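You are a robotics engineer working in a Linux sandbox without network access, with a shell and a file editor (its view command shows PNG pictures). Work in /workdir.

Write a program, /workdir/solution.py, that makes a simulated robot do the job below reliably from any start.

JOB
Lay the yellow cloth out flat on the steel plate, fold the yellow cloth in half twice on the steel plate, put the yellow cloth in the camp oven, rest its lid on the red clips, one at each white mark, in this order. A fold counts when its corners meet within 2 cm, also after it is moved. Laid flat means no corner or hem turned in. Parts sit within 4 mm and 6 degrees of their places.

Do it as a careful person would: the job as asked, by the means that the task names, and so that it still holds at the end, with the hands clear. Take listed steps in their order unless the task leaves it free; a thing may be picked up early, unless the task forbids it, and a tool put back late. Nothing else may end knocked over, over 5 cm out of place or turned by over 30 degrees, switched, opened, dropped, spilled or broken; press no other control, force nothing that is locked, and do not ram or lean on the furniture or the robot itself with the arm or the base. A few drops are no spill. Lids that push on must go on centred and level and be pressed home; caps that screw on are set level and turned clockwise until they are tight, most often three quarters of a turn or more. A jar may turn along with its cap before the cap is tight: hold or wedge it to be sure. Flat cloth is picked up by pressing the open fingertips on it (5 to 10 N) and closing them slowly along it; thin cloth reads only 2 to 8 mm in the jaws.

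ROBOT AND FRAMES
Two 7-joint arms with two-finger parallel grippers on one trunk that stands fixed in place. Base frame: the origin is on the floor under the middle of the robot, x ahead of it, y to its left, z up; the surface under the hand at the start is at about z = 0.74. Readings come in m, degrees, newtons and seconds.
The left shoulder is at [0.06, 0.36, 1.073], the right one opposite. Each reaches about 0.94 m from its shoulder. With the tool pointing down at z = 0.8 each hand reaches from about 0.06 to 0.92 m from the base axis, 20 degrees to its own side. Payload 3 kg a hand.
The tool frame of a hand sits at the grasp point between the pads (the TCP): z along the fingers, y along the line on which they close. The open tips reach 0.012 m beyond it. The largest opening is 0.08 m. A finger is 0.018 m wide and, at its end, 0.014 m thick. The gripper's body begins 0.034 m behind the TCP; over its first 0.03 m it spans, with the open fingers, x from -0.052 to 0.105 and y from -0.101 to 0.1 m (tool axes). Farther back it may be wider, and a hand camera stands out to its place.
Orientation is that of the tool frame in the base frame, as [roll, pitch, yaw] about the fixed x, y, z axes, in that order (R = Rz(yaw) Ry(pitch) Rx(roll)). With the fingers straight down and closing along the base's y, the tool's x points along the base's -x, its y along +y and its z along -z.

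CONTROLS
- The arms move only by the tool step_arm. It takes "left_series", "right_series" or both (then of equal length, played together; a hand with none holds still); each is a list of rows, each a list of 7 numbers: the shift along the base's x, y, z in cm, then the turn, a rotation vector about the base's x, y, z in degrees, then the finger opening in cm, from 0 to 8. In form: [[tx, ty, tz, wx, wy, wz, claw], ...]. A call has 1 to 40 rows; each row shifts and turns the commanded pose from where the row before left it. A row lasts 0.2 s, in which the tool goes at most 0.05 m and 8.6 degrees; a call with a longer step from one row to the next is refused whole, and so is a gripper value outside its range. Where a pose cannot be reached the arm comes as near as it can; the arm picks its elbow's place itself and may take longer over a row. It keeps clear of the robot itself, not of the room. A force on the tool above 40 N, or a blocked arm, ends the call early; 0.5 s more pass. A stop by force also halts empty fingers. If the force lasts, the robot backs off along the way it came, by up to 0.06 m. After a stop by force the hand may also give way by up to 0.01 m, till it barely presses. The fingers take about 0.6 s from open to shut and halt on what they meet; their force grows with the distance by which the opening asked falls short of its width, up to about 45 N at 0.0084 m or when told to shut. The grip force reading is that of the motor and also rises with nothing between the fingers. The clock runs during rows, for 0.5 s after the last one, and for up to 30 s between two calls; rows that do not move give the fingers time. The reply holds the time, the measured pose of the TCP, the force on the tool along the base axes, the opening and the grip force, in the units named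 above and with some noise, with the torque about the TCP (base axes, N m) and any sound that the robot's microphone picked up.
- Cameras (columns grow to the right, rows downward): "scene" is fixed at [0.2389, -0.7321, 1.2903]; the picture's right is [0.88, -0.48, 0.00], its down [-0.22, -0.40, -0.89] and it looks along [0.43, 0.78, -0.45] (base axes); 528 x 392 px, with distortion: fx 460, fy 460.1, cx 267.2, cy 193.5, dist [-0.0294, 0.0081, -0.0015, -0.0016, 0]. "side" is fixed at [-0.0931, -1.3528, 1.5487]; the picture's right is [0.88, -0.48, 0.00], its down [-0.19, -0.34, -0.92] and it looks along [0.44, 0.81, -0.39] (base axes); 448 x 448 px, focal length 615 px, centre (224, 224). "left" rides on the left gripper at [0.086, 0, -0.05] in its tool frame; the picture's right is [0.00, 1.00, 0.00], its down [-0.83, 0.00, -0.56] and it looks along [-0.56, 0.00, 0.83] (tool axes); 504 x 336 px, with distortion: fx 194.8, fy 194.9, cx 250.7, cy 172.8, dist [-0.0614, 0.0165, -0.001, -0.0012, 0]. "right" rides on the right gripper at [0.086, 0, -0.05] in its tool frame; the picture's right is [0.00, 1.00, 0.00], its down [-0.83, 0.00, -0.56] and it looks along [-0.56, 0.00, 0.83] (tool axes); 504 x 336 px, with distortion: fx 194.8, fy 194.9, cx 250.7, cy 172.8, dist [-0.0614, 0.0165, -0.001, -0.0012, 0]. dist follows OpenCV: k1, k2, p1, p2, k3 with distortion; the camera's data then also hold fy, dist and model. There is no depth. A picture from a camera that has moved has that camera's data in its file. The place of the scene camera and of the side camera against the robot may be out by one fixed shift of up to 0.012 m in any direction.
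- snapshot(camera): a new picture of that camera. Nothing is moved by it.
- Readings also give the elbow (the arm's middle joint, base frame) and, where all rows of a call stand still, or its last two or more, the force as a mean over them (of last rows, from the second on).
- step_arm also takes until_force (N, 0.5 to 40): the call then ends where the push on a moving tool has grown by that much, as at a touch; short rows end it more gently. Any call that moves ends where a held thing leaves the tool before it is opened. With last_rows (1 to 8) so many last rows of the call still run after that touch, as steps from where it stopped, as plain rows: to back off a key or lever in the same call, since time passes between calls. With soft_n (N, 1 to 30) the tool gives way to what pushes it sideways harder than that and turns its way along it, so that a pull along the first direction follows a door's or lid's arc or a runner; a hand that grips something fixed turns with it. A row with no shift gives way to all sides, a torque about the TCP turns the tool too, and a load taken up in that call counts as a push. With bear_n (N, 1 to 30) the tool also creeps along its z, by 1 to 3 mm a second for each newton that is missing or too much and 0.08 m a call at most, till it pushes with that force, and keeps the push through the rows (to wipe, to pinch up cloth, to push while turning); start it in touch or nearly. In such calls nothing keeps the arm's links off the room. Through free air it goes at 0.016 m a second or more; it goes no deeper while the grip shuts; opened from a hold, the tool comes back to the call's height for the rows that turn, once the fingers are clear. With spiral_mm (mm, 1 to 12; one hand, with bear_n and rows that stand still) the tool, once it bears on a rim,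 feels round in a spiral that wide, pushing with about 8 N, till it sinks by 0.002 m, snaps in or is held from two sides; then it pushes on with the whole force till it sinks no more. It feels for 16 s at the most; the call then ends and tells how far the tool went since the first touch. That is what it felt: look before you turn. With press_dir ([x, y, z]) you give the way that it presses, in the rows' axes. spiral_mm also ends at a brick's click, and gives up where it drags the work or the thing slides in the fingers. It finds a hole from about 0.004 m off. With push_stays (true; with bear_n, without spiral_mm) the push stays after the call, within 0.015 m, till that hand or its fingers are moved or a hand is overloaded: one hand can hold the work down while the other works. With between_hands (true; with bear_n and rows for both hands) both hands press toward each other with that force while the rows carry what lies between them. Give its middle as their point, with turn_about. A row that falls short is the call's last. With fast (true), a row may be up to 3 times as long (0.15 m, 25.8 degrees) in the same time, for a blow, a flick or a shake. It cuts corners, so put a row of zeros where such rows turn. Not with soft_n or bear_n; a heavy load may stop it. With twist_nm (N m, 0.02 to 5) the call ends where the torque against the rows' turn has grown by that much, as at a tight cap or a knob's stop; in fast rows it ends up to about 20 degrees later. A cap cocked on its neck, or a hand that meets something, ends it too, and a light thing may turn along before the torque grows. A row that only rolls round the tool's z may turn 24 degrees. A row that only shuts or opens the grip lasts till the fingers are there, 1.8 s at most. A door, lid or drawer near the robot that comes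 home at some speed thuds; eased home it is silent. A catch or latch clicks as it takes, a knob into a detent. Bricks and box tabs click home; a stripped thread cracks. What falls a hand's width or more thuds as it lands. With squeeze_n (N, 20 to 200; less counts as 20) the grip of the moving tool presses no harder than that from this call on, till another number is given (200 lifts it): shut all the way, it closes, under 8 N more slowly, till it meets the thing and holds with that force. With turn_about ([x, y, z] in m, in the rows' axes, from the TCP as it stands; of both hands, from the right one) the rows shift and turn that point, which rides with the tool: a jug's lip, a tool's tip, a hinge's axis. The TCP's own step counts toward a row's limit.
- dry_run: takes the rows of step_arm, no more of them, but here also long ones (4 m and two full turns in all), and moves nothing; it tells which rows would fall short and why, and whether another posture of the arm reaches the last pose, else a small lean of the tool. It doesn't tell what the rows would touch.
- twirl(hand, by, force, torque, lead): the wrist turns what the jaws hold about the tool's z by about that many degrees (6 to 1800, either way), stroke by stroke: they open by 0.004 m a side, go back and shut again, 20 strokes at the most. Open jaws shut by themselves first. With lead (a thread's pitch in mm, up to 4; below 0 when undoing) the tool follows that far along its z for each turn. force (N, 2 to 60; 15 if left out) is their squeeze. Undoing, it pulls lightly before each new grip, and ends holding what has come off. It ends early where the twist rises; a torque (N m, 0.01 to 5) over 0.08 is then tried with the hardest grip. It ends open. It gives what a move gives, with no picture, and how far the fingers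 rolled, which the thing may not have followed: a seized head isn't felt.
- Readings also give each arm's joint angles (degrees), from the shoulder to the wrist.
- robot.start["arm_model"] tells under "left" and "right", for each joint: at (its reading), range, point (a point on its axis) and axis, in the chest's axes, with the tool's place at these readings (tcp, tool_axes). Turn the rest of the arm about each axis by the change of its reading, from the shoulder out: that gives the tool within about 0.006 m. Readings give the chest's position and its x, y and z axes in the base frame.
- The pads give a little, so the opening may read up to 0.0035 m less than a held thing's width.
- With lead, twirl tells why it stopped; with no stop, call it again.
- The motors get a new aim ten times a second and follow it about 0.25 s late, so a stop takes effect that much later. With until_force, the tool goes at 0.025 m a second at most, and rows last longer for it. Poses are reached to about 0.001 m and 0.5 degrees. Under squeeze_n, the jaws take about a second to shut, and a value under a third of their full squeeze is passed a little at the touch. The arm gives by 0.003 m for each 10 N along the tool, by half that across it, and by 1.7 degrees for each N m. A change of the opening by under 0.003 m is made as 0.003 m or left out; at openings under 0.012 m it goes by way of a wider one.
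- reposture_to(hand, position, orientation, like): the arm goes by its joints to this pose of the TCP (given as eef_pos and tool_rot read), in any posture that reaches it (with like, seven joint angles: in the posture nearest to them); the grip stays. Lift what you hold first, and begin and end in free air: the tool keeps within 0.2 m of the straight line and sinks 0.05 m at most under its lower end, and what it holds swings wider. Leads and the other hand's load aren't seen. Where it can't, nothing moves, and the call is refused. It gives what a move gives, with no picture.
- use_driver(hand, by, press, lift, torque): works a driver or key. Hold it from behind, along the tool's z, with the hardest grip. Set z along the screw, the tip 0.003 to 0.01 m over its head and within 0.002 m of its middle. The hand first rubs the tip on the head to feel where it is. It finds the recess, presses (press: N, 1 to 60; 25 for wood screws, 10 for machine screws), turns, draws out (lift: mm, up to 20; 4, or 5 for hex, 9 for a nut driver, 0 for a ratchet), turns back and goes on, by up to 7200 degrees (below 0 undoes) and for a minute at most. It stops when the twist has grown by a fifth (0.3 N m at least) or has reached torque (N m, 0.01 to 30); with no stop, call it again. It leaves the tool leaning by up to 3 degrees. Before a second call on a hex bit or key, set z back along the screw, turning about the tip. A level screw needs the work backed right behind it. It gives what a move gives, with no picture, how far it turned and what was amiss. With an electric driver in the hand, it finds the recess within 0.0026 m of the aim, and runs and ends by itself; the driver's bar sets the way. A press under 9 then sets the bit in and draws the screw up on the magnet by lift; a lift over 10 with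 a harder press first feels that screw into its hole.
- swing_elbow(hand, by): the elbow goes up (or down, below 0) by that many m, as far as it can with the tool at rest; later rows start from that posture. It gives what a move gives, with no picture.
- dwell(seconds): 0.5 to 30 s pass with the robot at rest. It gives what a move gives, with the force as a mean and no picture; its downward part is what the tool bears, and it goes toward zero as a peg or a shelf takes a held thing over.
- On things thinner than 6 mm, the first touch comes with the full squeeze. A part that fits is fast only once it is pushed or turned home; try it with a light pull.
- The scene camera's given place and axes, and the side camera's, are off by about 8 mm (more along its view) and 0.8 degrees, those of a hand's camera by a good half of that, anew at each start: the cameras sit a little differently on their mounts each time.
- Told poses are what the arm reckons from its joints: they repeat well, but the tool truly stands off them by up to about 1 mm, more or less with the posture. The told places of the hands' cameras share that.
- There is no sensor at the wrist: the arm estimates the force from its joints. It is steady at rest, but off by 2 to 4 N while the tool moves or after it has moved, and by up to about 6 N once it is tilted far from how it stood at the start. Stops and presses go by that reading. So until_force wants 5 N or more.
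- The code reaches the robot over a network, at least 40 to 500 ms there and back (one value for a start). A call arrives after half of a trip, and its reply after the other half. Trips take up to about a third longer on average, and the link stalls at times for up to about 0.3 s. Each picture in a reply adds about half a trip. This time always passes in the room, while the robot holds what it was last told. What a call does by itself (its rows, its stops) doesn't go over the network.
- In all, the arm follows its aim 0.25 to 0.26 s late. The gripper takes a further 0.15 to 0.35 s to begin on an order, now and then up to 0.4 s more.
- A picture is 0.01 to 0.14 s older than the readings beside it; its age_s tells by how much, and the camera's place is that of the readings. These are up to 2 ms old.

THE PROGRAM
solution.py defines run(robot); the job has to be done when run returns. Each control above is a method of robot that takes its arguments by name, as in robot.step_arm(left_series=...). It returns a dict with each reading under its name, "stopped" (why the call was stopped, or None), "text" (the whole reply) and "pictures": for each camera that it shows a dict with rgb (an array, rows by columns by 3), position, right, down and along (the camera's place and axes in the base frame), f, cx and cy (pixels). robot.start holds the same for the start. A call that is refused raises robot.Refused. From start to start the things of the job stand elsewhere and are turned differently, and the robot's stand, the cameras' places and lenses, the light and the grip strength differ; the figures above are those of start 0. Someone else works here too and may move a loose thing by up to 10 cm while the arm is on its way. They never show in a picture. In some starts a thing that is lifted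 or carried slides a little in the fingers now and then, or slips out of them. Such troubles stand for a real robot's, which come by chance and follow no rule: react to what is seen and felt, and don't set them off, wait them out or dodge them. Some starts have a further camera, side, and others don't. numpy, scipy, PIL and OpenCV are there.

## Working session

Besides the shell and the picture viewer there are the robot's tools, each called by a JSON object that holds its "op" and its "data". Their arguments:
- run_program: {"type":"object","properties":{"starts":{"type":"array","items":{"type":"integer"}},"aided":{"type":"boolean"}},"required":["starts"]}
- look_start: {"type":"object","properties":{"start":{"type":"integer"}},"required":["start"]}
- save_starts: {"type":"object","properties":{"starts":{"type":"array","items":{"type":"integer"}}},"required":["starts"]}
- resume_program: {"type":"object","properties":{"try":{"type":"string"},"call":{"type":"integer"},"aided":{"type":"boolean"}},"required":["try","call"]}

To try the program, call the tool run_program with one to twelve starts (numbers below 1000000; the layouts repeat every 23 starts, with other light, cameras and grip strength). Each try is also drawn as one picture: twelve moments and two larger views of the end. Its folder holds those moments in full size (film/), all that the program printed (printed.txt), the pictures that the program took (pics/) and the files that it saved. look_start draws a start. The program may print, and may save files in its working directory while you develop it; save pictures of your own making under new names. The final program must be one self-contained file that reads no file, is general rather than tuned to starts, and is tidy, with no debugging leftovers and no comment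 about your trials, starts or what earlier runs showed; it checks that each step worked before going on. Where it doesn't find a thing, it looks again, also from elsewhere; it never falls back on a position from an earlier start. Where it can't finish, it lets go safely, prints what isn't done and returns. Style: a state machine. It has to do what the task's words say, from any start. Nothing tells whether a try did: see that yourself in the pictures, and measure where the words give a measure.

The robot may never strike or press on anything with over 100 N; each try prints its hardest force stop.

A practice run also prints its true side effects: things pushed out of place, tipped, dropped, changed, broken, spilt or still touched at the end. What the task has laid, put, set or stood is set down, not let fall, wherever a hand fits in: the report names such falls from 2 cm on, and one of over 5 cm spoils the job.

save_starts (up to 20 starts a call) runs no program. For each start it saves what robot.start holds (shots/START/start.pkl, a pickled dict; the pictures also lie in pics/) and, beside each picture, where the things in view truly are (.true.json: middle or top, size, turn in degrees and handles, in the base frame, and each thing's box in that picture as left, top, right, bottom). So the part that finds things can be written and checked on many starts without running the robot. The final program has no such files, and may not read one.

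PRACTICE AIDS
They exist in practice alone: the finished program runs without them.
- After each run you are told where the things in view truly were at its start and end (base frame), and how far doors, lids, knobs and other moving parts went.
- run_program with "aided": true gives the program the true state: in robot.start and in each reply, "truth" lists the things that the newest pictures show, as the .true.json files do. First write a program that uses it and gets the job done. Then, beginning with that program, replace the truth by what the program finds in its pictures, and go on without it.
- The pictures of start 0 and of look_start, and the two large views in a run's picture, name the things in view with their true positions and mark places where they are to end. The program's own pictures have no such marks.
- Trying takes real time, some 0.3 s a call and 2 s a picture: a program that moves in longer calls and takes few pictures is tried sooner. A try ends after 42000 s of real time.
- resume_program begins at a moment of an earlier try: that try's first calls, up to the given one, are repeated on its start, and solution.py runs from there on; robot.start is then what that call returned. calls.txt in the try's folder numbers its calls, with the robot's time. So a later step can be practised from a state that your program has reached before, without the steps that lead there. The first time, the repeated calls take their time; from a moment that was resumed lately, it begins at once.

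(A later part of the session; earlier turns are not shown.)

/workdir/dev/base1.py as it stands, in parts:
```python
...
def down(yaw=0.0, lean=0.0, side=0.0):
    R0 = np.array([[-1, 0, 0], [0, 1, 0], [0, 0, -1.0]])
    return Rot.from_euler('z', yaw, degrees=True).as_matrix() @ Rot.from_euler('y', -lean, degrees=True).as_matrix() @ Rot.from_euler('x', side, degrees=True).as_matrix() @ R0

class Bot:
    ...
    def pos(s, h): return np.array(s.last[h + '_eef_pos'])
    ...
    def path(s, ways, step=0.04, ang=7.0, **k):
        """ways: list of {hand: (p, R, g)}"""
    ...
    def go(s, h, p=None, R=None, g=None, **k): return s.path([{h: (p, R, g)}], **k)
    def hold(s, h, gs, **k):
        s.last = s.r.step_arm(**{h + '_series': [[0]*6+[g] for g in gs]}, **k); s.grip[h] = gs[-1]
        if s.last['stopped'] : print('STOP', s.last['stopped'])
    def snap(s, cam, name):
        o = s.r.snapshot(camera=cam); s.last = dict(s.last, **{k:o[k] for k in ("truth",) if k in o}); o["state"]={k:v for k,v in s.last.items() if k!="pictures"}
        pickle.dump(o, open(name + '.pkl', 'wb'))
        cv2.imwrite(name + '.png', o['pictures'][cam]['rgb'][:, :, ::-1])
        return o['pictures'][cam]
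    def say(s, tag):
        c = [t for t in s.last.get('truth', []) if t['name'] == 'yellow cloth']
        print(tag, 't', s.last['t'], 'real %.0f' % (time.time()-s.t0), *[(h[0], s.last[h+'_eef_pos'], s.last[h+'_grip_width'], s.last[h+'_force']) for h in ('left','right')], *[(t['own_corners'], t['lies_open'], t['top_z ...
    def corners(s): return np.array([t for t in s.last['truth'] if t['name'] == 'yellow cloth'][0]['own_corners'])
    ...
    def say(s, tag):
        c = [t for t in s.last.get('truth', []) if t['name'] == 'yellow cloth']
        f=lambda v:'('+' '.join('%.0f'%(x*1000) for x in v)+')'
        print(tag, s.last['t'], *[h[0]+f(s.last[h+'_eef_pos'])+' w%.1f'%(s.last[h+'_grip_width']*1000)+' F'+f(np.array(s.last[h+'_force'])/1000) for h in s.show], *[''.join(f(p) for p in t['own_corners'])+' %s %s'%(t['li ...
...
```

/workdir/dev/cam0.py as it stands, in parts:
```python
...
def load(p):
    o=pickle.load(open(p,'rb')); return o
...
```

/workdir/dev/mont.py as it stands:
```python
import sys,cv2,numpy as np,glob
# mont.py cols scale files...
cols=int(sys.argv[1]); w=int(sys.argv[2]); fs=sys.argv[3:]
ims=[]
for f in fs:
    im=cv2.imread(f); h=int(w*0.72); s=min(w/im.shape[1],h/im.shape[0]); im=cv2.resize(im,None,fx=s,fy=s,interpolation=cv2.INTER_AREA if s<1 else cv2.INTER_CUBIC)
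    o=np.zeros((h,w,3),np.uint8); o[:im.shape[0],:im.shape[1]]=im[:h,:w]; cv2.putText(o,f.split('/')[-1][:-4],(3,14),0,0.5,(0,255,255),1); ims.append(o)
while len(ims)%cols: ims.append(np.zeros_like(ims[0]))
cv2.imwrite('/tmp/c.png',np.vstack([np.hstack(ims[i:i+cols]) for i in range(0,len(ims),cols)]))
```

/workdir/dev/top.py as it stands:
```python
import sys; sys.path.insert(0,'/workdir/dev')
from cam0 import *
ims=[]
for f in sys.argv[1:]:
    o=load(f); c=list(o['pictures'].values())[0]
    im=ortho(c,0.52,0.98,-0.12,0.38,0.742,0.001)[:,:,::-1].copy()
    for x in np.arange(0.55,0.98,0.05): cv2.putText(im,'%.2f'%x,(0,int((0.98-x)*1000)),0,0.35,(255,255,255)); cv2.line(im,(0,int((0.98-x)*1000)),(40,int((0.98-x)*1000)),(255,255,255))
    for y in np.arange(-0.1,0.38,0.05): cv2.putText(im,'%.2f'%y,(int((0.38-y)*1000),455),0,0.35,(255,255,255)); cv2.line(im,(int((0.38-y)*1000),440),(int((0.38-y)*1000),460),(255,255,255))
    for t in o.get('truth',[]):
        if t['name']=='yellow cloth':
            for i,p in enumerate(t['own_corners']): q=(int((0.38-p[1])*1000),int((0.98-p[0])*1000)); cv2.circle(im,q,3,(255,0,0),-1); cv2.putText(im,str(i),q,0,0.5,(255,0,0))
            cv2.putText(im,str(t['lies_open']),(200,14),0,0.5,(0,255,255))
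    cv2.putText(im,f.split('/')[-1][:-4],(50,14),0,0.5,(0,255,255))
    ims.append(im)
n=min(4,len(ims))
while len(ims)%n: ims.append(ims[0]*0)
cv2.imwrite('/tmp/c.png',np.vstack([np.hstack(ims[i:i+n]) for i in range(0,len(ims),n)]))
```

View /tmp/c.png

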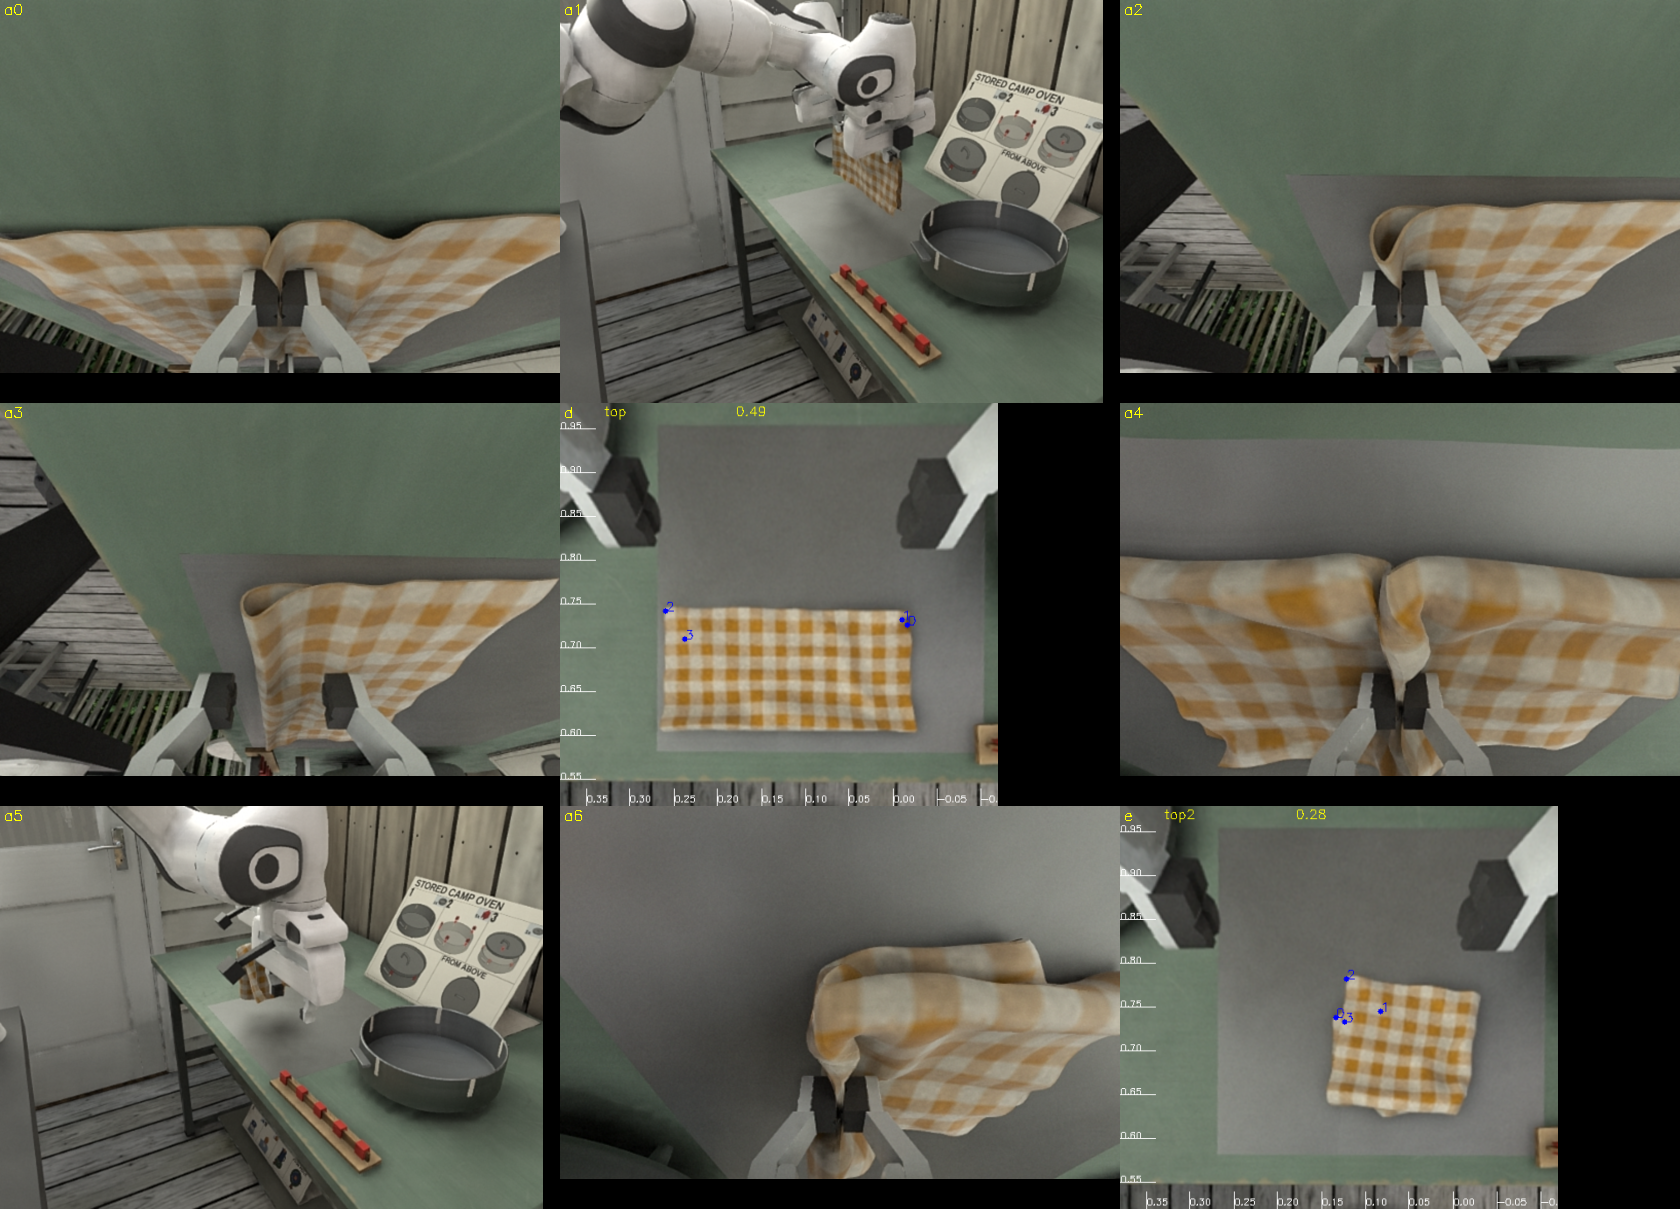

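```bash
cd /workdir; cat > dev/exp9.py <<'EOF'
def run(robot):
    b = Bot(robot); b.show=('left',); b.cl=True
    c=np.array([0.584,0.272]); u=np.array([0.707,-0.707]); R=down(-45)
    b.path([{'left':([*(c+0.04*u),0.85],R,0)},{'left':([*(c+0.04*u),0.79],)}]); b.snap('left','a0'); b.say('before')
    b.last=robot.dwell(seconds=10); b.say('waited')
    b.path([{'left':([*(c+0.035*u),0.758],)},{'left':([*(c+0.008*u),0.758],)}],step=0.01); b.say('over')
    b.hold('left',[0]*5,bear_n=5); b.say('press5'); b.snap('left','a1')
    b.go('left',[*(c+0.04*u),0.79],step=0.02); b.say('after5'); b.snap('left','a2')
    b.path([{'left':([*(c+0.035*u),0.758],)},{'left':([*(c+0.008*u),0.758],)}],step=0.01); b.say('over')
    b.hold('left',[0]*25,bear_n=25); b.say('press25')
    b.go('left',[*(c+0.01*u),0.79],step=0.02); b.say('after25'); b.snap('left','a3')
    b.last=robot.dwell(seconds=3); b.say('waited')
    b.path([{'left':([0.80,0.03,0.86],down(0,20),8)},{'left':([0.85,0.02,0.80],)}]); b.snap('left','a4')
EOF
cat dev/base1.py dev/exp9.py > solution.py
```

```text
(no output)
```

{"op": "resume_program", "data": {"try": "019_start0", "call": 125, "aided": true}}

```text
start 0: the program ran to its end; ended at 265 s after 15 calls; force stops 0; side effects: none; picture: runs/021_start0/film.png
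truly, at the start (base frame, m): yellow cloth middle [0.676, 0.537, 0.759], its own corners [[0.672, 0.545, 0.741], [0.682, 0.451, 0.746], [0.697, 0.455, 0.763], [0.602, 0.611, 0.741]], 29% lying open; steel plate top [0.765, 0.085, 0.74], turned -90.0 degrees; oven top [0.825, -0.208, 0.766], turned -99.0 degrees; camp oven middle [0.825, -0.208, 0.786], turned -99.0 degrees; rim clip middle [0.591, -0.112, 0.76], turned -87.0 degrees; rim clip middle [0.594, -0.166, 0.76], turned -87.0 degrees; rim clip middle [0.597, -0.22, 0.76], turned -87.0 degrees; rim clip middle [0.6, -0.274, 0.76], turned -87.0 degrees; rim clip middle [0.603, -0.328, 0.76], turned -87.0 degrees; camp oven lid middle [0.945, 0.444, 0.766], turned -88.0 degrees; clip board middle [0.597, -0.22, 0.752], turned -87.0 degrees
truly, at the end (base frame, m): yellow cloth middle [0.727, 0.147, 0.742], its own corners [[0.603, 0.004, 0.746], [0.866, 0.02, 0.749], [0.856, 0.294, 0.741], [0.585, 0.267, 0.748]], 98% lying open; steel plate top [0.765, 0.085, 0.74], turned -90.0 degrees; oven top [0.837, -0.22, 0.766], turned -105.0 degrees; camp oven middle [0.837, -0.22, 0.786], turned -105.0 degrees; rim clip middle [0.591, -0.112, 0.76], turned -87.0 degrees; rim clip middle [0.594, -0.166, 0.76], turned -87.0 degrees; rim clip middle [0.597, -0.22, 0.76], turned -87.0 degrees; rim clip middle [0.6, -0.274, 0.76], turned -87.0 degrees; rim clip middle [0.603, -0.328, 0.76], turned -87.0 degrees; camp oven lid middle [0.945, 0.444, 0.766], turned -88.0 degrees; clip board middle [0.597, -0.22, 0.752], turned -87.0 degrees; camp oven leaflet middle [1.131, 0.02, 0.873], turned -90.0 degrees; care kit board middle [0.965, -0.355, 0.594], turned -90.0 degrees
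before 231.7 l(612 244 791) w0.0 F(-0 1 -0) (603 4 746)(866 20 749)(856 294 741)(589 263 751) 0.98 0.751
waited 242.4 l(612 244 791) w0.0 F(0 1 -1) (603 4 746)(866 20 749)(856 294 741)(589 263 751) 0.98 0.751
over 245.1 l(590 266 756) w0.0 F(1 0 0) (603 4 746)(866 20 749)(856 294 741)(581 268 743) 0.98 0.749
press5 246.6 l(590 266 754) w0.0 F(-0 1 6) (603 4 746)(866 20 749)(856 294 741)(582 268 740) 0.98 0.749
after5 248.6 l(612 244 787) w0.0 F(-1 1 0) (603 4 746)(866 20 749)(856 294 741)(584 266 748) 0.98 0.749
over 251.2 l(590 266 759) w0.0 F(1 2 -0) (603 4 746)(866 20 749)(856 294 741)(583 267 745) 0.98 0.749
press25 256.8 l(591 266 754) w0.0 F(-6 1 26) (603 4 746)(866 20 749)(856 294 741)(584 268 740) 0.98 0.749
after25 257.9 l(589 265 779) w0.0 F(0 0 0) (603 4 746)(866 20 749)(856 294 741)(585 267 748) 0.98 0.749
waited 261.6 l(589 265 779) w0.0 F(0 0 0) (603 4 746)(866 20 749)(856 294 741)(585 267 748) 0.98 0.749
```

```bash
cd /workdir; R=$(ls -d runs/* | tail -1); python dev/mont.py 3 660 $R/a{0,1,2,3,4}.png
```

```text
(no output)
```

View /tmp/c.png

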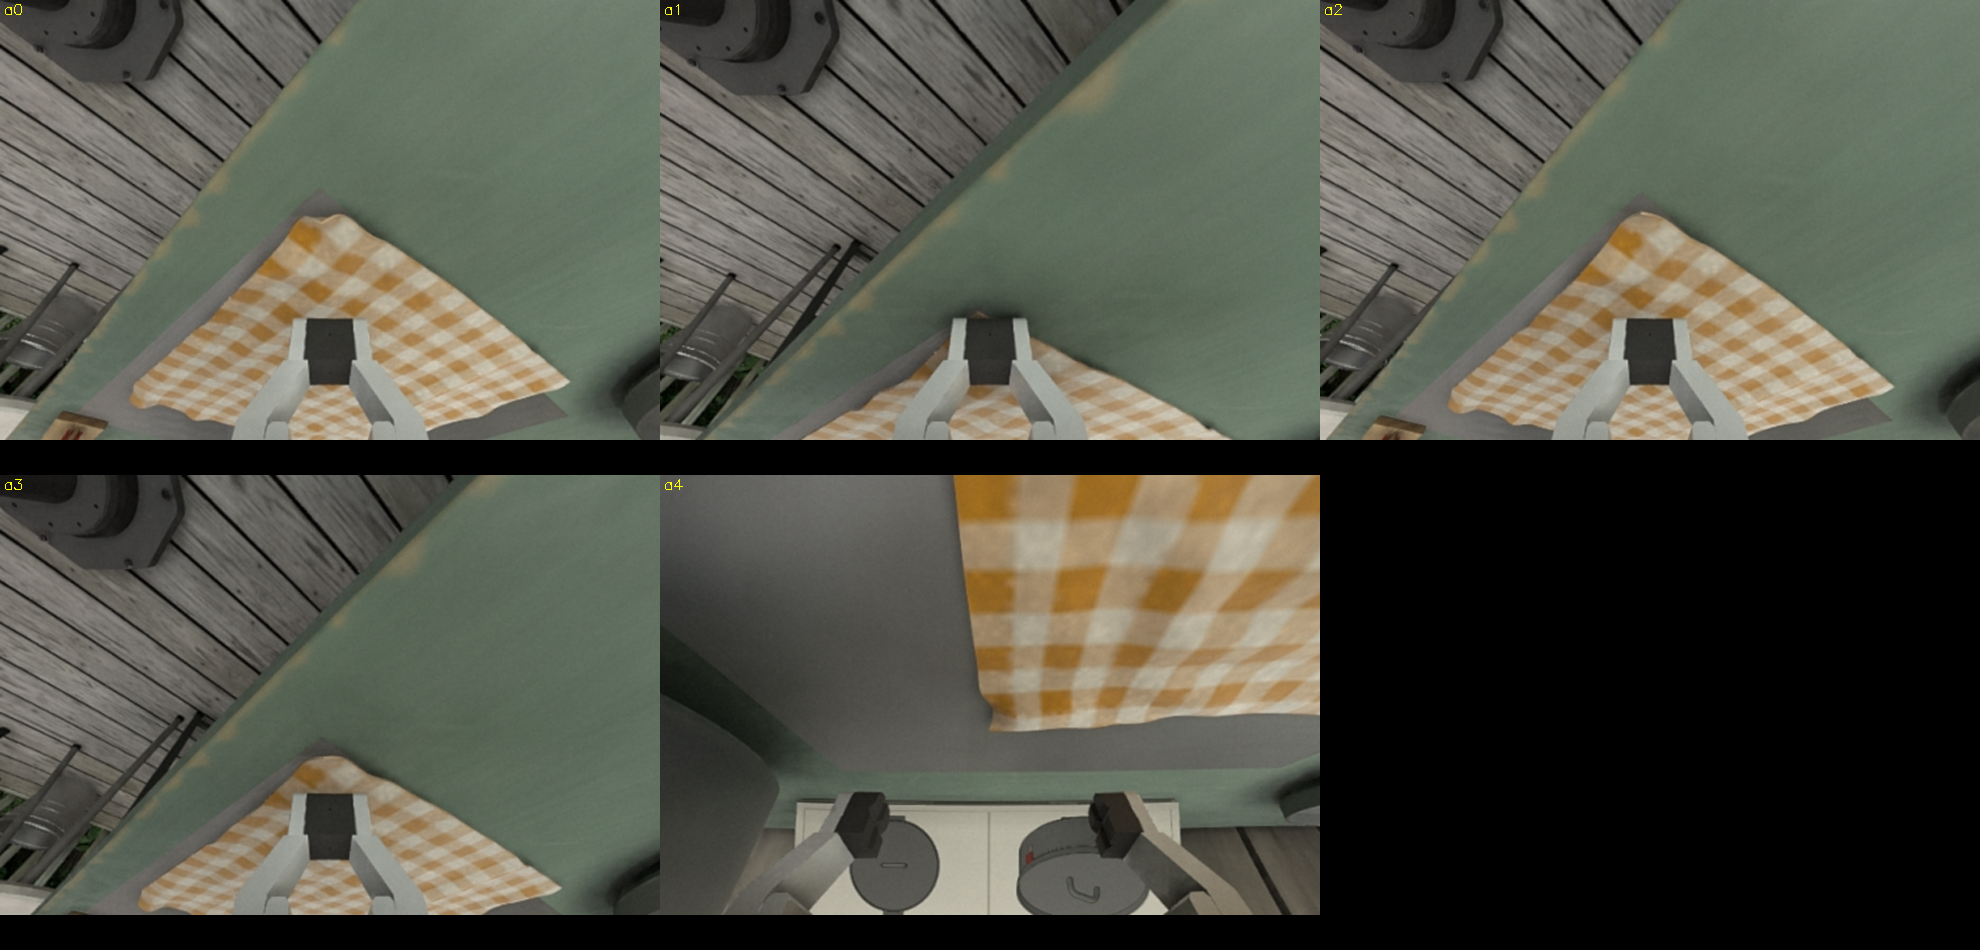

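```bash
cd /workdir; cat runs/007_start0/solution.py | sed -n '/^def run/,$p'; cat runs/007_start0/printed.txt | cut -c1-260; python dev/mont.py 4 500 runs/007_start0/{p0,q0,r0,a3,a4,a5,a6,a7}.png runs/008_start0/l{0,1,2}.png runs/009_start0/{l0,l1,l2,m0,m1}.png
```

```text
def run(robot):
    b = Bot(robot)
    u=np.array([0.6,-0.8])
    b.go('left',[0.61,0.6,0.86],down(37),5)
    for i,(d,g,yaw) in enumerate([(0.045,5,37),(0.045,5,-53),(0.06,8,37)]):
        b.snap('left','p%d'%i); c=b.corners()[3][:2]
        b.pinch('left', c+u*d, down(yaw),g=g)
        b.snap('left','q%d'%i)
        b.go('left',b.pos('left')+[0,0,0.08],step=0.02); b.snap('left','r%d'%i); b.say('up')
        if b.last['left_grip_width']>0.001: break
    else: return
    b.go('right',[0.5,-0.3,1.0])
    b.go('left',[0.62,0.5,1.0],step=0.03);  b.snap('scene','a3')
    b.path([{'left':([0.62,0.4,1.2],)},{'left':([0.66,0.15,1.2],down(0))}],step=0.03);  b.snap('scene','a4')
    robot.dwell(seconds=2); b.snap('scene','a5'); b.say('hang')
    b.go('left',R=down(-60)); b.snap('scene','a6')
    b.go('left',R=down(60)); b.snap('scene','a7'); b.say('hang')
    b.snap('left','a8')
pressed t 5.7 real 12 ('l', [0.6293, 0.5756, 0.754], 0.0498, [-1.9, 0.6, 7.0]) ('r', [0.6081, -0.1818, 1.0558], 0.0802, [0.0, -0.6, -0.1]) ([[0.673, 0.544, 0.741], [0.682, 0.449, 0.746], [0.7, 0.456, 0.761], [0.603, 0.612, 0.741]], 0.29, 0.791)
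shut t 10.6 real 30 ('l', [0.6297, 0.5755, 0.754], 0.0023, [-1.2, -0.7, 7.4]) ('r', [0.6081, -0.1819, 1.0559], 0.0802, [0.0, -0.6, -0.1]) ([[0.673, 0.545, 0.741], [0.682, 0.449, 0.746], [0.697, 0.456, 0.765], [0.618, 0.593, 0.741]], 0.27, 0.791)
up t 12.1 real 38 ('l', [0.6284, 0.5752, 0.83], 0.0023, [0.2, -0.4, -0.1]) ('r', [0.6084, -0.1815, 1.0556], 0.0802, [0.3, -0.5, -0.4]) ([[0.674, 0.55, 0.742], [0.68, 0.449, 0.746], [0.655, 0.446, 0.778], [0.626, 0.588, 0.79]], 0.26, 0.856)
hang t 19.9 real 85 ('l', [0.6589, 0.1502, 1.1991], 0.0023, [-0.3, 0.5, 0.0]) ('r', [0.4996, -0.2999, 1.0], 0.0802, [0.6, 0.2, -1.2]) ([[0.68, 0.103, 1.026], [0.718, 0.127, 0.939], [0.608, 0.12, 1.002], [0.665, 0.163, 1.159]], 0.14, 1.223)
hang t 29.2 real 116 ('l', [0.6598, 0.1502, 1.1984], 0.0023, [0.2, 0.6, 0.2]) ('r', [0.4996, -0.3, 0.9999], 0.0802, [1.1, 0.4, -1.3]) ([[0.712, 0.144, 1.025], [0.705, 0.19, 0.938], [0.658, 0.089, 1.002], [0.65, 0.163, 1.159]], 0.14, 1.222)
```

View /tmp/c.png

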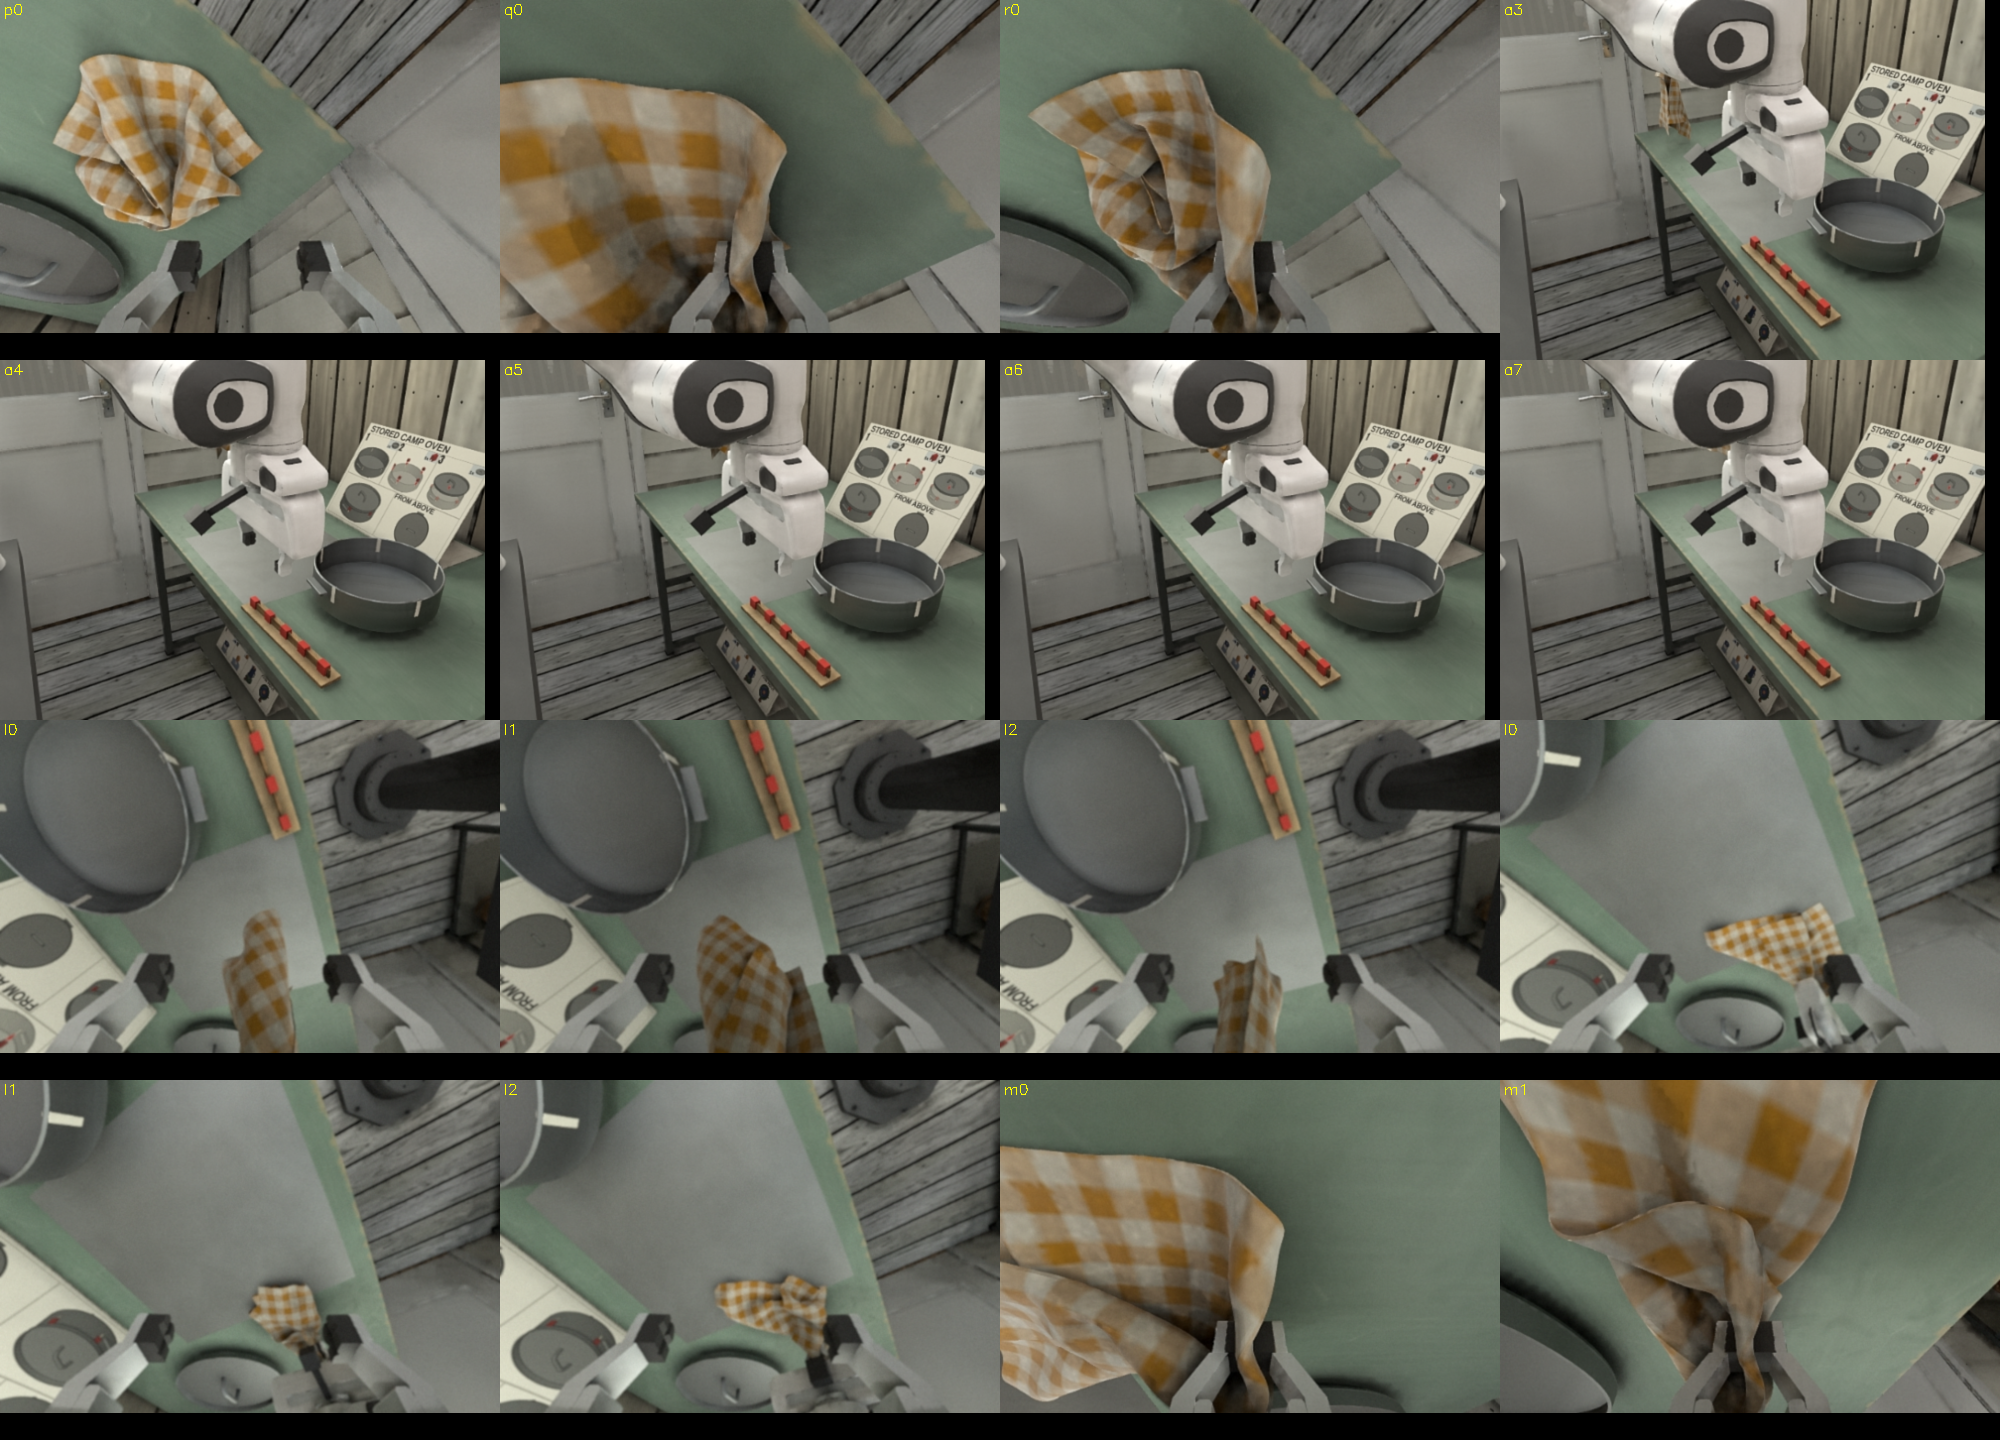

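```bash
cd /workdir; python - <<'EOF'
import pickle
for i in range(8):
    o=pickle.load(open(f'shots/{i}/start.pkl','rb')); print(i,o['left_eef_pos'],o['right_eef_pos'],o['chest position'],list(o['pictures']))
EOF
cat > dev/exp10.py <<'EOF'
def run(robot):
    b = Bot(robot); b.show=('left',); b.cl=True
    k=int(np.argmin([abs(b.pos('right')[0]-x) for x in XS])); print('variant',k)
    C=b.corners()[:,:2]
    b.path([{'right':([0.55,-0.2,1.0],down(0)),'left':([0.66,0.53,0.9],down(0,-25))}]); b.snap('left','a0')
    c,ang,d,g,flip=[(C[3],-53,0.04,4,0),(C[3],-53,0.04,4,1),(C[1],100,0.04,4,0),(C[1],100,0.04,4,1)][k]
    u=np.array([np.cos(np.radians(ang)),np.sin(np.radians(ang))])
    yaw=ang+90; s=1
    if yaw>100: yaw-=180; s=-1
    # s=1: inner finger on the tool's -y side
    p=c+u*d
    b.path([{'left':([*p,0.82],down(yaw),g)},{'left':([*p,0.76],)}])
    b.hold('left',[g]*4,bear_n=7)
    b.last=robot.step_arm(left_series=[[u[0]*0.25,u[1]*0.25,0,0,0,0,x] for x in (3.5,3,2.5,2,1.5,1,0.6,0.2)],bear_n=7); b.grip['left']=0.2
    b.hold('left',[0.2]*2,bear_n=7); b.say('shut'); b.snap('left','a1')
    fin=-90*s*(1-2*flip)
    b.path([{'left':([*p,0.9],)},{'left':([0.6,0.48,1.08],down(0))},{'left':([0.47,0.3,1.08],down(fin))},{'left':([0.47,0.15,1.0],)}]); b.say('hang'); b.snap('scene','a2')
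    b.path([{'left':([0.50,0.15,0.90],)},{'left':([0.60,0.15,0.84],)},{'left':([0.78,0.15,0.79],)},{'left':([0.85,0.15,0.775],Rot.from_euler('y',-15,degrees=True).as_matrix()@down(fin))}],step=0.035); b.say('dragged')
    b.go('left',b.pos('left')+[0,0,0.02],g=5,step=0.005)
    b.path([{'left':([0.8,0.15,0.9],)},{'left':([0.74,0.13,0.97],down(0,-25),8)}]); b.snap('left','top'); b.say('top')
EOF
python - <<'EOF'
import pickle
xs=[pickle.load(open(f'/workdir/shots/{i}/start.pkl','rb'))['right_eef_pos'][0] for i in (1,2,3,4)]
open('/workdir/solution.py','w').write(open('/workdir/dev/base1.py').read()+f'XS={xs}\n'+open('/workdir/dev/exp10.py').read())
EOF
```

```text
0 [0.5567, 0.3965, 1.0137] [0.6081, -0.1819, 1.0557] [-0.0002, -0.0, 1.0731] ['scene', 'right', 'left', 'side']
1 [0.4625, 0.2367, 1.03] [0.6396, -0.1459, 1.0513] [0.0, 0.0001, 1.0731] ['scene', 'right', 'left', 'side']
2 [0.5641, 0.2886, 1.1054] [0.4961, -0.1385, 1.0695] [-0.0001, 0.0002, 1.0728] ['scene', 'right', 'left', 'side']
3 [0.4767, 0.2437, 1.0667] [0.5831, -0.1809, 1.0153] [0.0001, -0.0002, 1.0732] ['scene', 'right', 'left', 'side']
4 [0.4455, 0.2639, 1.0857] [0.5501, -0.1423, 1.0612] [0.0002, 0.0, 1.0729] ['scene', 'right', 'left', 'side']
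5 [0.424, 0.2973, 1.1209] [0.5646, -0.1038, 1.0872] [0.0001, 0.0, 1.073] ['scene', 'right', 'left', 'side']
6 [0.5458, 0.3194, 1.022] [0.5676, -0.163, 1.0261] [0.0, -0.0001, 1.0729] ['scene', 'right', 'left', 'side']
7 [0.5945, 0.2684, 1.0693] [0.6667, -0.1683, 1.0735] [0.0, -0.0001, 1.073] ['scene', 'right', 'left', 'side']
```

{"op": "run_program", "data": {"starts": [1,2,3,4], "aided": true}}

```text
start 1: the program ran to its end; ended at 31 s after 13 calls; force stops 0; side effects: none; picture: runs/022_start1/film.png
truly, at the start (base frame, m): yellow cloth middle [0.676, 0.537, 0.759], its own corners [[0.671, 0.546, 0.741], [0.682, 0.451, 0.746], [0.697, 0.456, 0.763], [0.602, 0.611, 0.741]], 29% lying open; steel plate top [0.765, 0.085, 0.74], turned -90.0 degrees; oven top [0.84, -0.272, 0.766], turned -82.0 degrees; camp oven middle [0.84, -0.272, 0.786], turned -82.0 degrees; rim clip middle [0.617, -0.126, 0.76], turned -93.0 degrees; rim clip middle [0.614, -0.18, 0.76], turned -93.0 degrees; rim clip middle [0.611, -0.234, 0.76], turned -93.0 degrees; rim clip middle [0.608, -0.288, 0.76], turned -93.0 degrees; rim clip middle [0.605, -0.342, 0.76], turned -93.0 degrees; camp oven lid middle [0.941, 0.435, 0.766], turned -87.0 degrees; clip board middle [0.611, -0.234, 0.752], turned -93.0 degrees
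truly, at the end (base frame, m): yellow cloth middle [0.747, 0.142, 0.749], its own corners [[0.7, 0.136, 0.741], [0.61, 0.192, 0.759], [0.654, 0.172, 0.743], [0.846, 0.14, 0.742]], 42% lying open; steel plate top [0.765, 0.085, 0.74], turned -90.0 degrees; oven top [0.84, -0.272, 0.766], turned -82.0 degrees; camp oven middle [0.84, -0.272, 0.786], turned -82.0 degrees; rim clip middle [0.617, -0.126, 0.76], turned -93.0 degrees; rim clip middle [0.614, -0.18, 0.76], turned -93.0 degrees; rim clip middle [0.611, -0.234, 0.76], turned -93.0 degrees; rim clip middle [0.608, -0.288, 0.76], turned -93.0 degrees; rim clip middle [0.605, -0.342, 0.76], turned -93.0 degrees; camp oven lid middle [0.941, 0.435, 0.766], turned -87.0 degrees; clip board middle [0.611, -0.234, 0.752], turned -93.0 degrees; camp oven leaflet middle [1.127, 0.064, 0.873], turned -91.0 degrees
variant 0
shut 11.8 l(638 564 754) w3.2 F(-1 2 6) (672 545 741)(682 447 746)(695 453 768)(625 583 741) 0.26 0.792
hang 18.7 l(470 150 997) w3.1 F(1 0 -1) (493 81 836)(446 126 711)(428 139 783)(485 140 956) 0.17 1.009
dragged 23.2 l(851 150 775) w3.1 F(-0 2 1) (700 136 741)(609 192 759)(654 172 743)(842 142 741) 0.4 0.787
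['left hand out of reach, approached as far as the arm can: row 16 (row 16: the arm is stretched; short by 0.006 m and 7.0 degrees)']
top 30.8 l(746 134 960) w77.5 F(1 1 -1) (700 136 741)(610 192 759)(654 172 743)(846 140 742) 0.42 0.775

start 2: the program ran to its end; ended at 28 s after 13 calls; force stops 0; side effects: none; picture: runs/022_start2/film.png
truly, at the start (base frame, m): yellow cloth middle [0.676, 0.537, 0.759], its own corners [[0.671, 0.546, 0.741], [0.682, 0.451, 0.746], [0.697, 0.456, 0.763], [0.602, 0.611, 0.741]], 29% lying open; steel plate top [0.765, 0.085, 0.74], turned -90.0 degrees; oven top [0.83, -0.287, 0.766], turned -94.0 degrees; camp oven middle [0.83, -0.287, 0.786], turned -94.0 degrees; rim clip middle [0.625, -0.119, 0.76], turned -92.0 degrees; rim clip middle [0.623, -0.173, 0.76], turned -92.0 degrees; rim clip middle [0.621, -0.227, 0.76], turned -92.0 degrees; rim clip middle [0.619, -0.281, 0.76], turned -92.0 degrees; rim clip middle [0.617, -0.335, 0.76], turned -92.0 degrees; camp oven lid middle [0.946, 0.441, 0.766], turned -89.0 degrees; clip board middle [0.621, -0.227, 0.752], turned -92.0 degrees
truly, at the end (base frame, m): yellow cloth middle [0.759, 0.163, 0.745], its own corners [[0.686, 0.201, 0.748], [0.591, 0.161, 0.741], [0.682, 0.076, 0.741], [0.835, 0.152, 0.758]], 54% lying open; steel plate top [0.765, 0.085, 0.74], turned -90.0 degrees; oven top [0.83, -0.287, 0.766], turned -94.0 degrees; camp oven middle [0.83, -0.287, 0.786], turned -94.0 degrees; rim clip middle [0.625, -0.119, 0.76], turned -92.0 degrees; rim clip middle [0.623, -0.173, 0.76], turned -92.0 degrees; rim clip middle [0.621, -0.227, 0.76], turned -92.0 degrees; rim clip middle [0.619, -0.281, 0.76], turned -92.0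 degrees; rim clip middle [0.617, -0.335, 0.76], turned -92.0 degrees; camp oven lid middle [0.946, 0.441, 0.766], turned -89.0 degrees; clip board middle [0.621, -0.227, 0.752], turned -92.0 degrees; camp oven leaflet middle [1.116, 0.011, 0.873], turned -94.0 degrees
variant 1
shut 9.9 l(639 564 754) w2.2 F(-1 1 7) (672 545 741)(682 450 746)(700 457 761)(626 584 741) 0.26 0.792
hang 16.4 l(469 148 996) w2.2 F(0 0 -2) (446 172 823)(519 140 727)(482 100 784)(456 153 955) 0.16 1.014
dragged 20.5 l(851 150 776) w2.2 F(0 2 -0) (685 200 748)(591 161 741)(681 76 741)(838 145 757) 0.51 0.798
['left hand out of reach, approached as far as the arm can: row 17 (row 17: the arm is stretched; short by 0.005 m and 7.0 degrees)']
top 27.5 l(742 132 966) w79.7 F(0 -1 -2) (686 201 748)(591 161 741)(682 76 741)(835 152 758) 0.54 0.769

start 3: the program ran to its end; ended at 31 s after 13 calls; force stops 0; side effects: none; picture: runs/022_start3/film.png
truly, at the start (base frame, m): yellow cloth middle [0.676, 0.537, 0.759], its own corners [[0.671, 0.546, 0.741], [0.682, 0.451, 0.746], [0.697, 0.456, 0.763], [0.602, 0.611, 0.741]], 29% lying open; steel plate top [0.765, 0.085, 0.74], turned -90.0 degrees; oven top [0.815, -0.189, 0.766], turned -96.0 degrees; camp oven middle [0.815, -0.189, 0.786], turned -96.0 degrees; rim clip middle [0.605, -0.122, 0.76], turned -89.0 degrees; rim clip middle [0.606, -0.176, 0.76], turned -89.0 degrees; rim clip middle [0.607, -0.23, 0.76], turned -89.0 degrees; rim clip middle [0.608, -0.284, 0.76], turned -89.0 degrees; rim clip middle [0.609, -0.338, 0.76], turned -89.0 degrees; camp oven lid middle [0.929, 0.452, 0.766], turned -105.0 degrees; clip board middle [0.607, -0.23, 0.752], turned -89.0 degrees
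truly, at the end (base frame, m): yellow cloth middle [0.71, 0.131, 0.746], its own corners [[0.533, 0.169, 0.746], [0.638, 0.152, 0.741], [0.881, 0.169, 0.741], [0.662, 0.164, 0.741]], 41% lying open; steel plate top [0.765, 0.085, 0.74], turned -90.0 degrees; oven top [0.815, -0.189, 0.766], turned -96.0 degrees; camp oven middle [0.815, -0.189, 0.786], turned -96.0 degrees; rim clip middle [0.605, -0.122, 0.76], turned -89.0 degrees; rim clip middle [0.606, -0.176, 0.76], turned -89.0 degrees; rim clip middle [0.607, -0.23, 0.76], turned -89.0 degrees; rim clip middle [0.608, -0.284, 0.76], turned -89.0 degrees; rim clip middle [0.609, -0.338, 0.76], turned -89.0 degrees; camp oven lid middle [0.929, 0.452, 0.766], turned -105.0 degrees; clip board middle [0.607, -0.23, 0.752], turned -89.0 degrees; camp oven leaflet middle [1.107, 0.041, 0.873], turned -90.0 degrees
variant 2
shut 11.2 l(673 509 755) w2.3 F(1 -2 7) (677 548 741)(670 462 741)(697 490 742)(600 611 741) 0.29 0.786
hang 18.2 l(468 151 996) w2.3 F(1 -1 0) (414 140 678)(493 130 767)(477 171 962)(527 118 797) 0.13 1.0
dragged 23.1 l(851 151 775) w2.3 F(0 -1 0) (533 169 746)(638 152 741)(871 171 747)(662 164 741) 0.4 0.778
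['left hand out of reach, approached as far as the arm can: row 17 (row 17: the arm is stretched; short by 0.006 m and 7.0 degrees)']
top 30.3 l(743 132 965) w80.0 F(1 -0 2) (533 169 746)(638 152 741)(881 169 741)(662 164 741) 0.41 0.764

start 4: the program ran to its end; ended at 28 s after 13 calls; force stops 0; side effects: none; picture: runs/022_start4/film.png
truly, at the start (base frame, m): yellow cloth middle [0.676, 0.537, 0.759], its own corners [[0.671, 0.546, 0.741], [0.682, 0.451, 0.746], [0.697, 0.456, 0.763], [0.602, 0.611, 0.741]], 29% lying open; steel plate top [0.765, 0.085, 0.74], turned -90.0 degrees; oven top [0.817, -0.262, 0.766], turned -92.0 degrees; camp oven middle [0.817, -0.262, 0.786], turned -92.0 degrees; rim clip middle [0.608, -0.129, 0.76], turned -91.0 degrees; rim clip middle [0.607, -0.183, 0.76], turned -91.0 degrees; rim clip middle [0.606, -0.237, 0.76], turned -91.0 degrees; rim clip middle [0.605, -0.291, 0.76], turned -91.0 degrees; rim clip middle [0.605, -0.345, 0.76], turned -91.0 degrees; camp oven lid middle [0.921, 0.429, 0.766], turned -89.0 degrees; clip board middle [0.606, -0.237, 0.752], turned -91.0 degrees
truly, at the end (base frame, m): yellow cloth middle [0.738, 0.168, 0.746], its own corners [[0.571, 0.1, 0.741], [0.663, 0.193, 0.747], [0.833, 0.127, 0.744], [0.679, 0.204, 0.75]], 40% lying open; steel plate top [0.765, 0.085, 0.74], turned -90.0 degrees; oven top [0.817, -0.262, 0.766], turned -92.0 degrees; camp oven middle [0.817, -0.262, 0.786], turned -92.0 degrees; rim clip middle [0.608, -0.129, 0.76], turned -91.0 degrees; rim clip middle [0.607, -0.183, 0.76], turned -91.0 degrees; rim clip middle [0.606, -0.237, 0.76], turned -91.0 degrees; rim clip middle [0.605, -0.291, 0.76], turned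 -91.0 degrees; rim clip middle [0.605, -0.345, 0.76], turned -91.0 degrees; camp oven lid middle [0.921, 0.429, 0.766], turned -89.0 degrees; clip board middle [0.606, -0.237, 0.752], turned -91.0 degrees; camp oven leaflet middle [1.127, 0.027, 0.873], turned -90.0 degrees
variant 3
shut 10.3 l(673 509 755) w3.1 F(-1 -0 7) (675 548 741)(673 463 741)(696 501 742)(601 612 741) 0.29 0.786
hang 16.6 l(469 150 997) w2.9 F(-0 2 -1) (495 102 686)(441 149 780)(467 131 973)(410 152 802) 0.12 1.002
dragged 20.8 l(850 150 775) w3.1 F(0 2 -2) (571 100 741)(663 193 747)(852 130 752)(679 204 750) 0.39 0.781
['left hand out of reach, approached as far as the arm can: row 16 (row 16: the arm is stretched; short by 0.006 m and 7.0 degrees)']
top 27.6 l(746 134 960) w78.1 F(0 2 0) (571 100 741)(663 193 747)(833 127 744)(679 204 750) 0.4 0.782
```

```bash
cd /workdir; python dev/top.py $(ls -d runs/* | tail -4 | sed 's|$|/top.pkl|')
```

```text
(no output)
```

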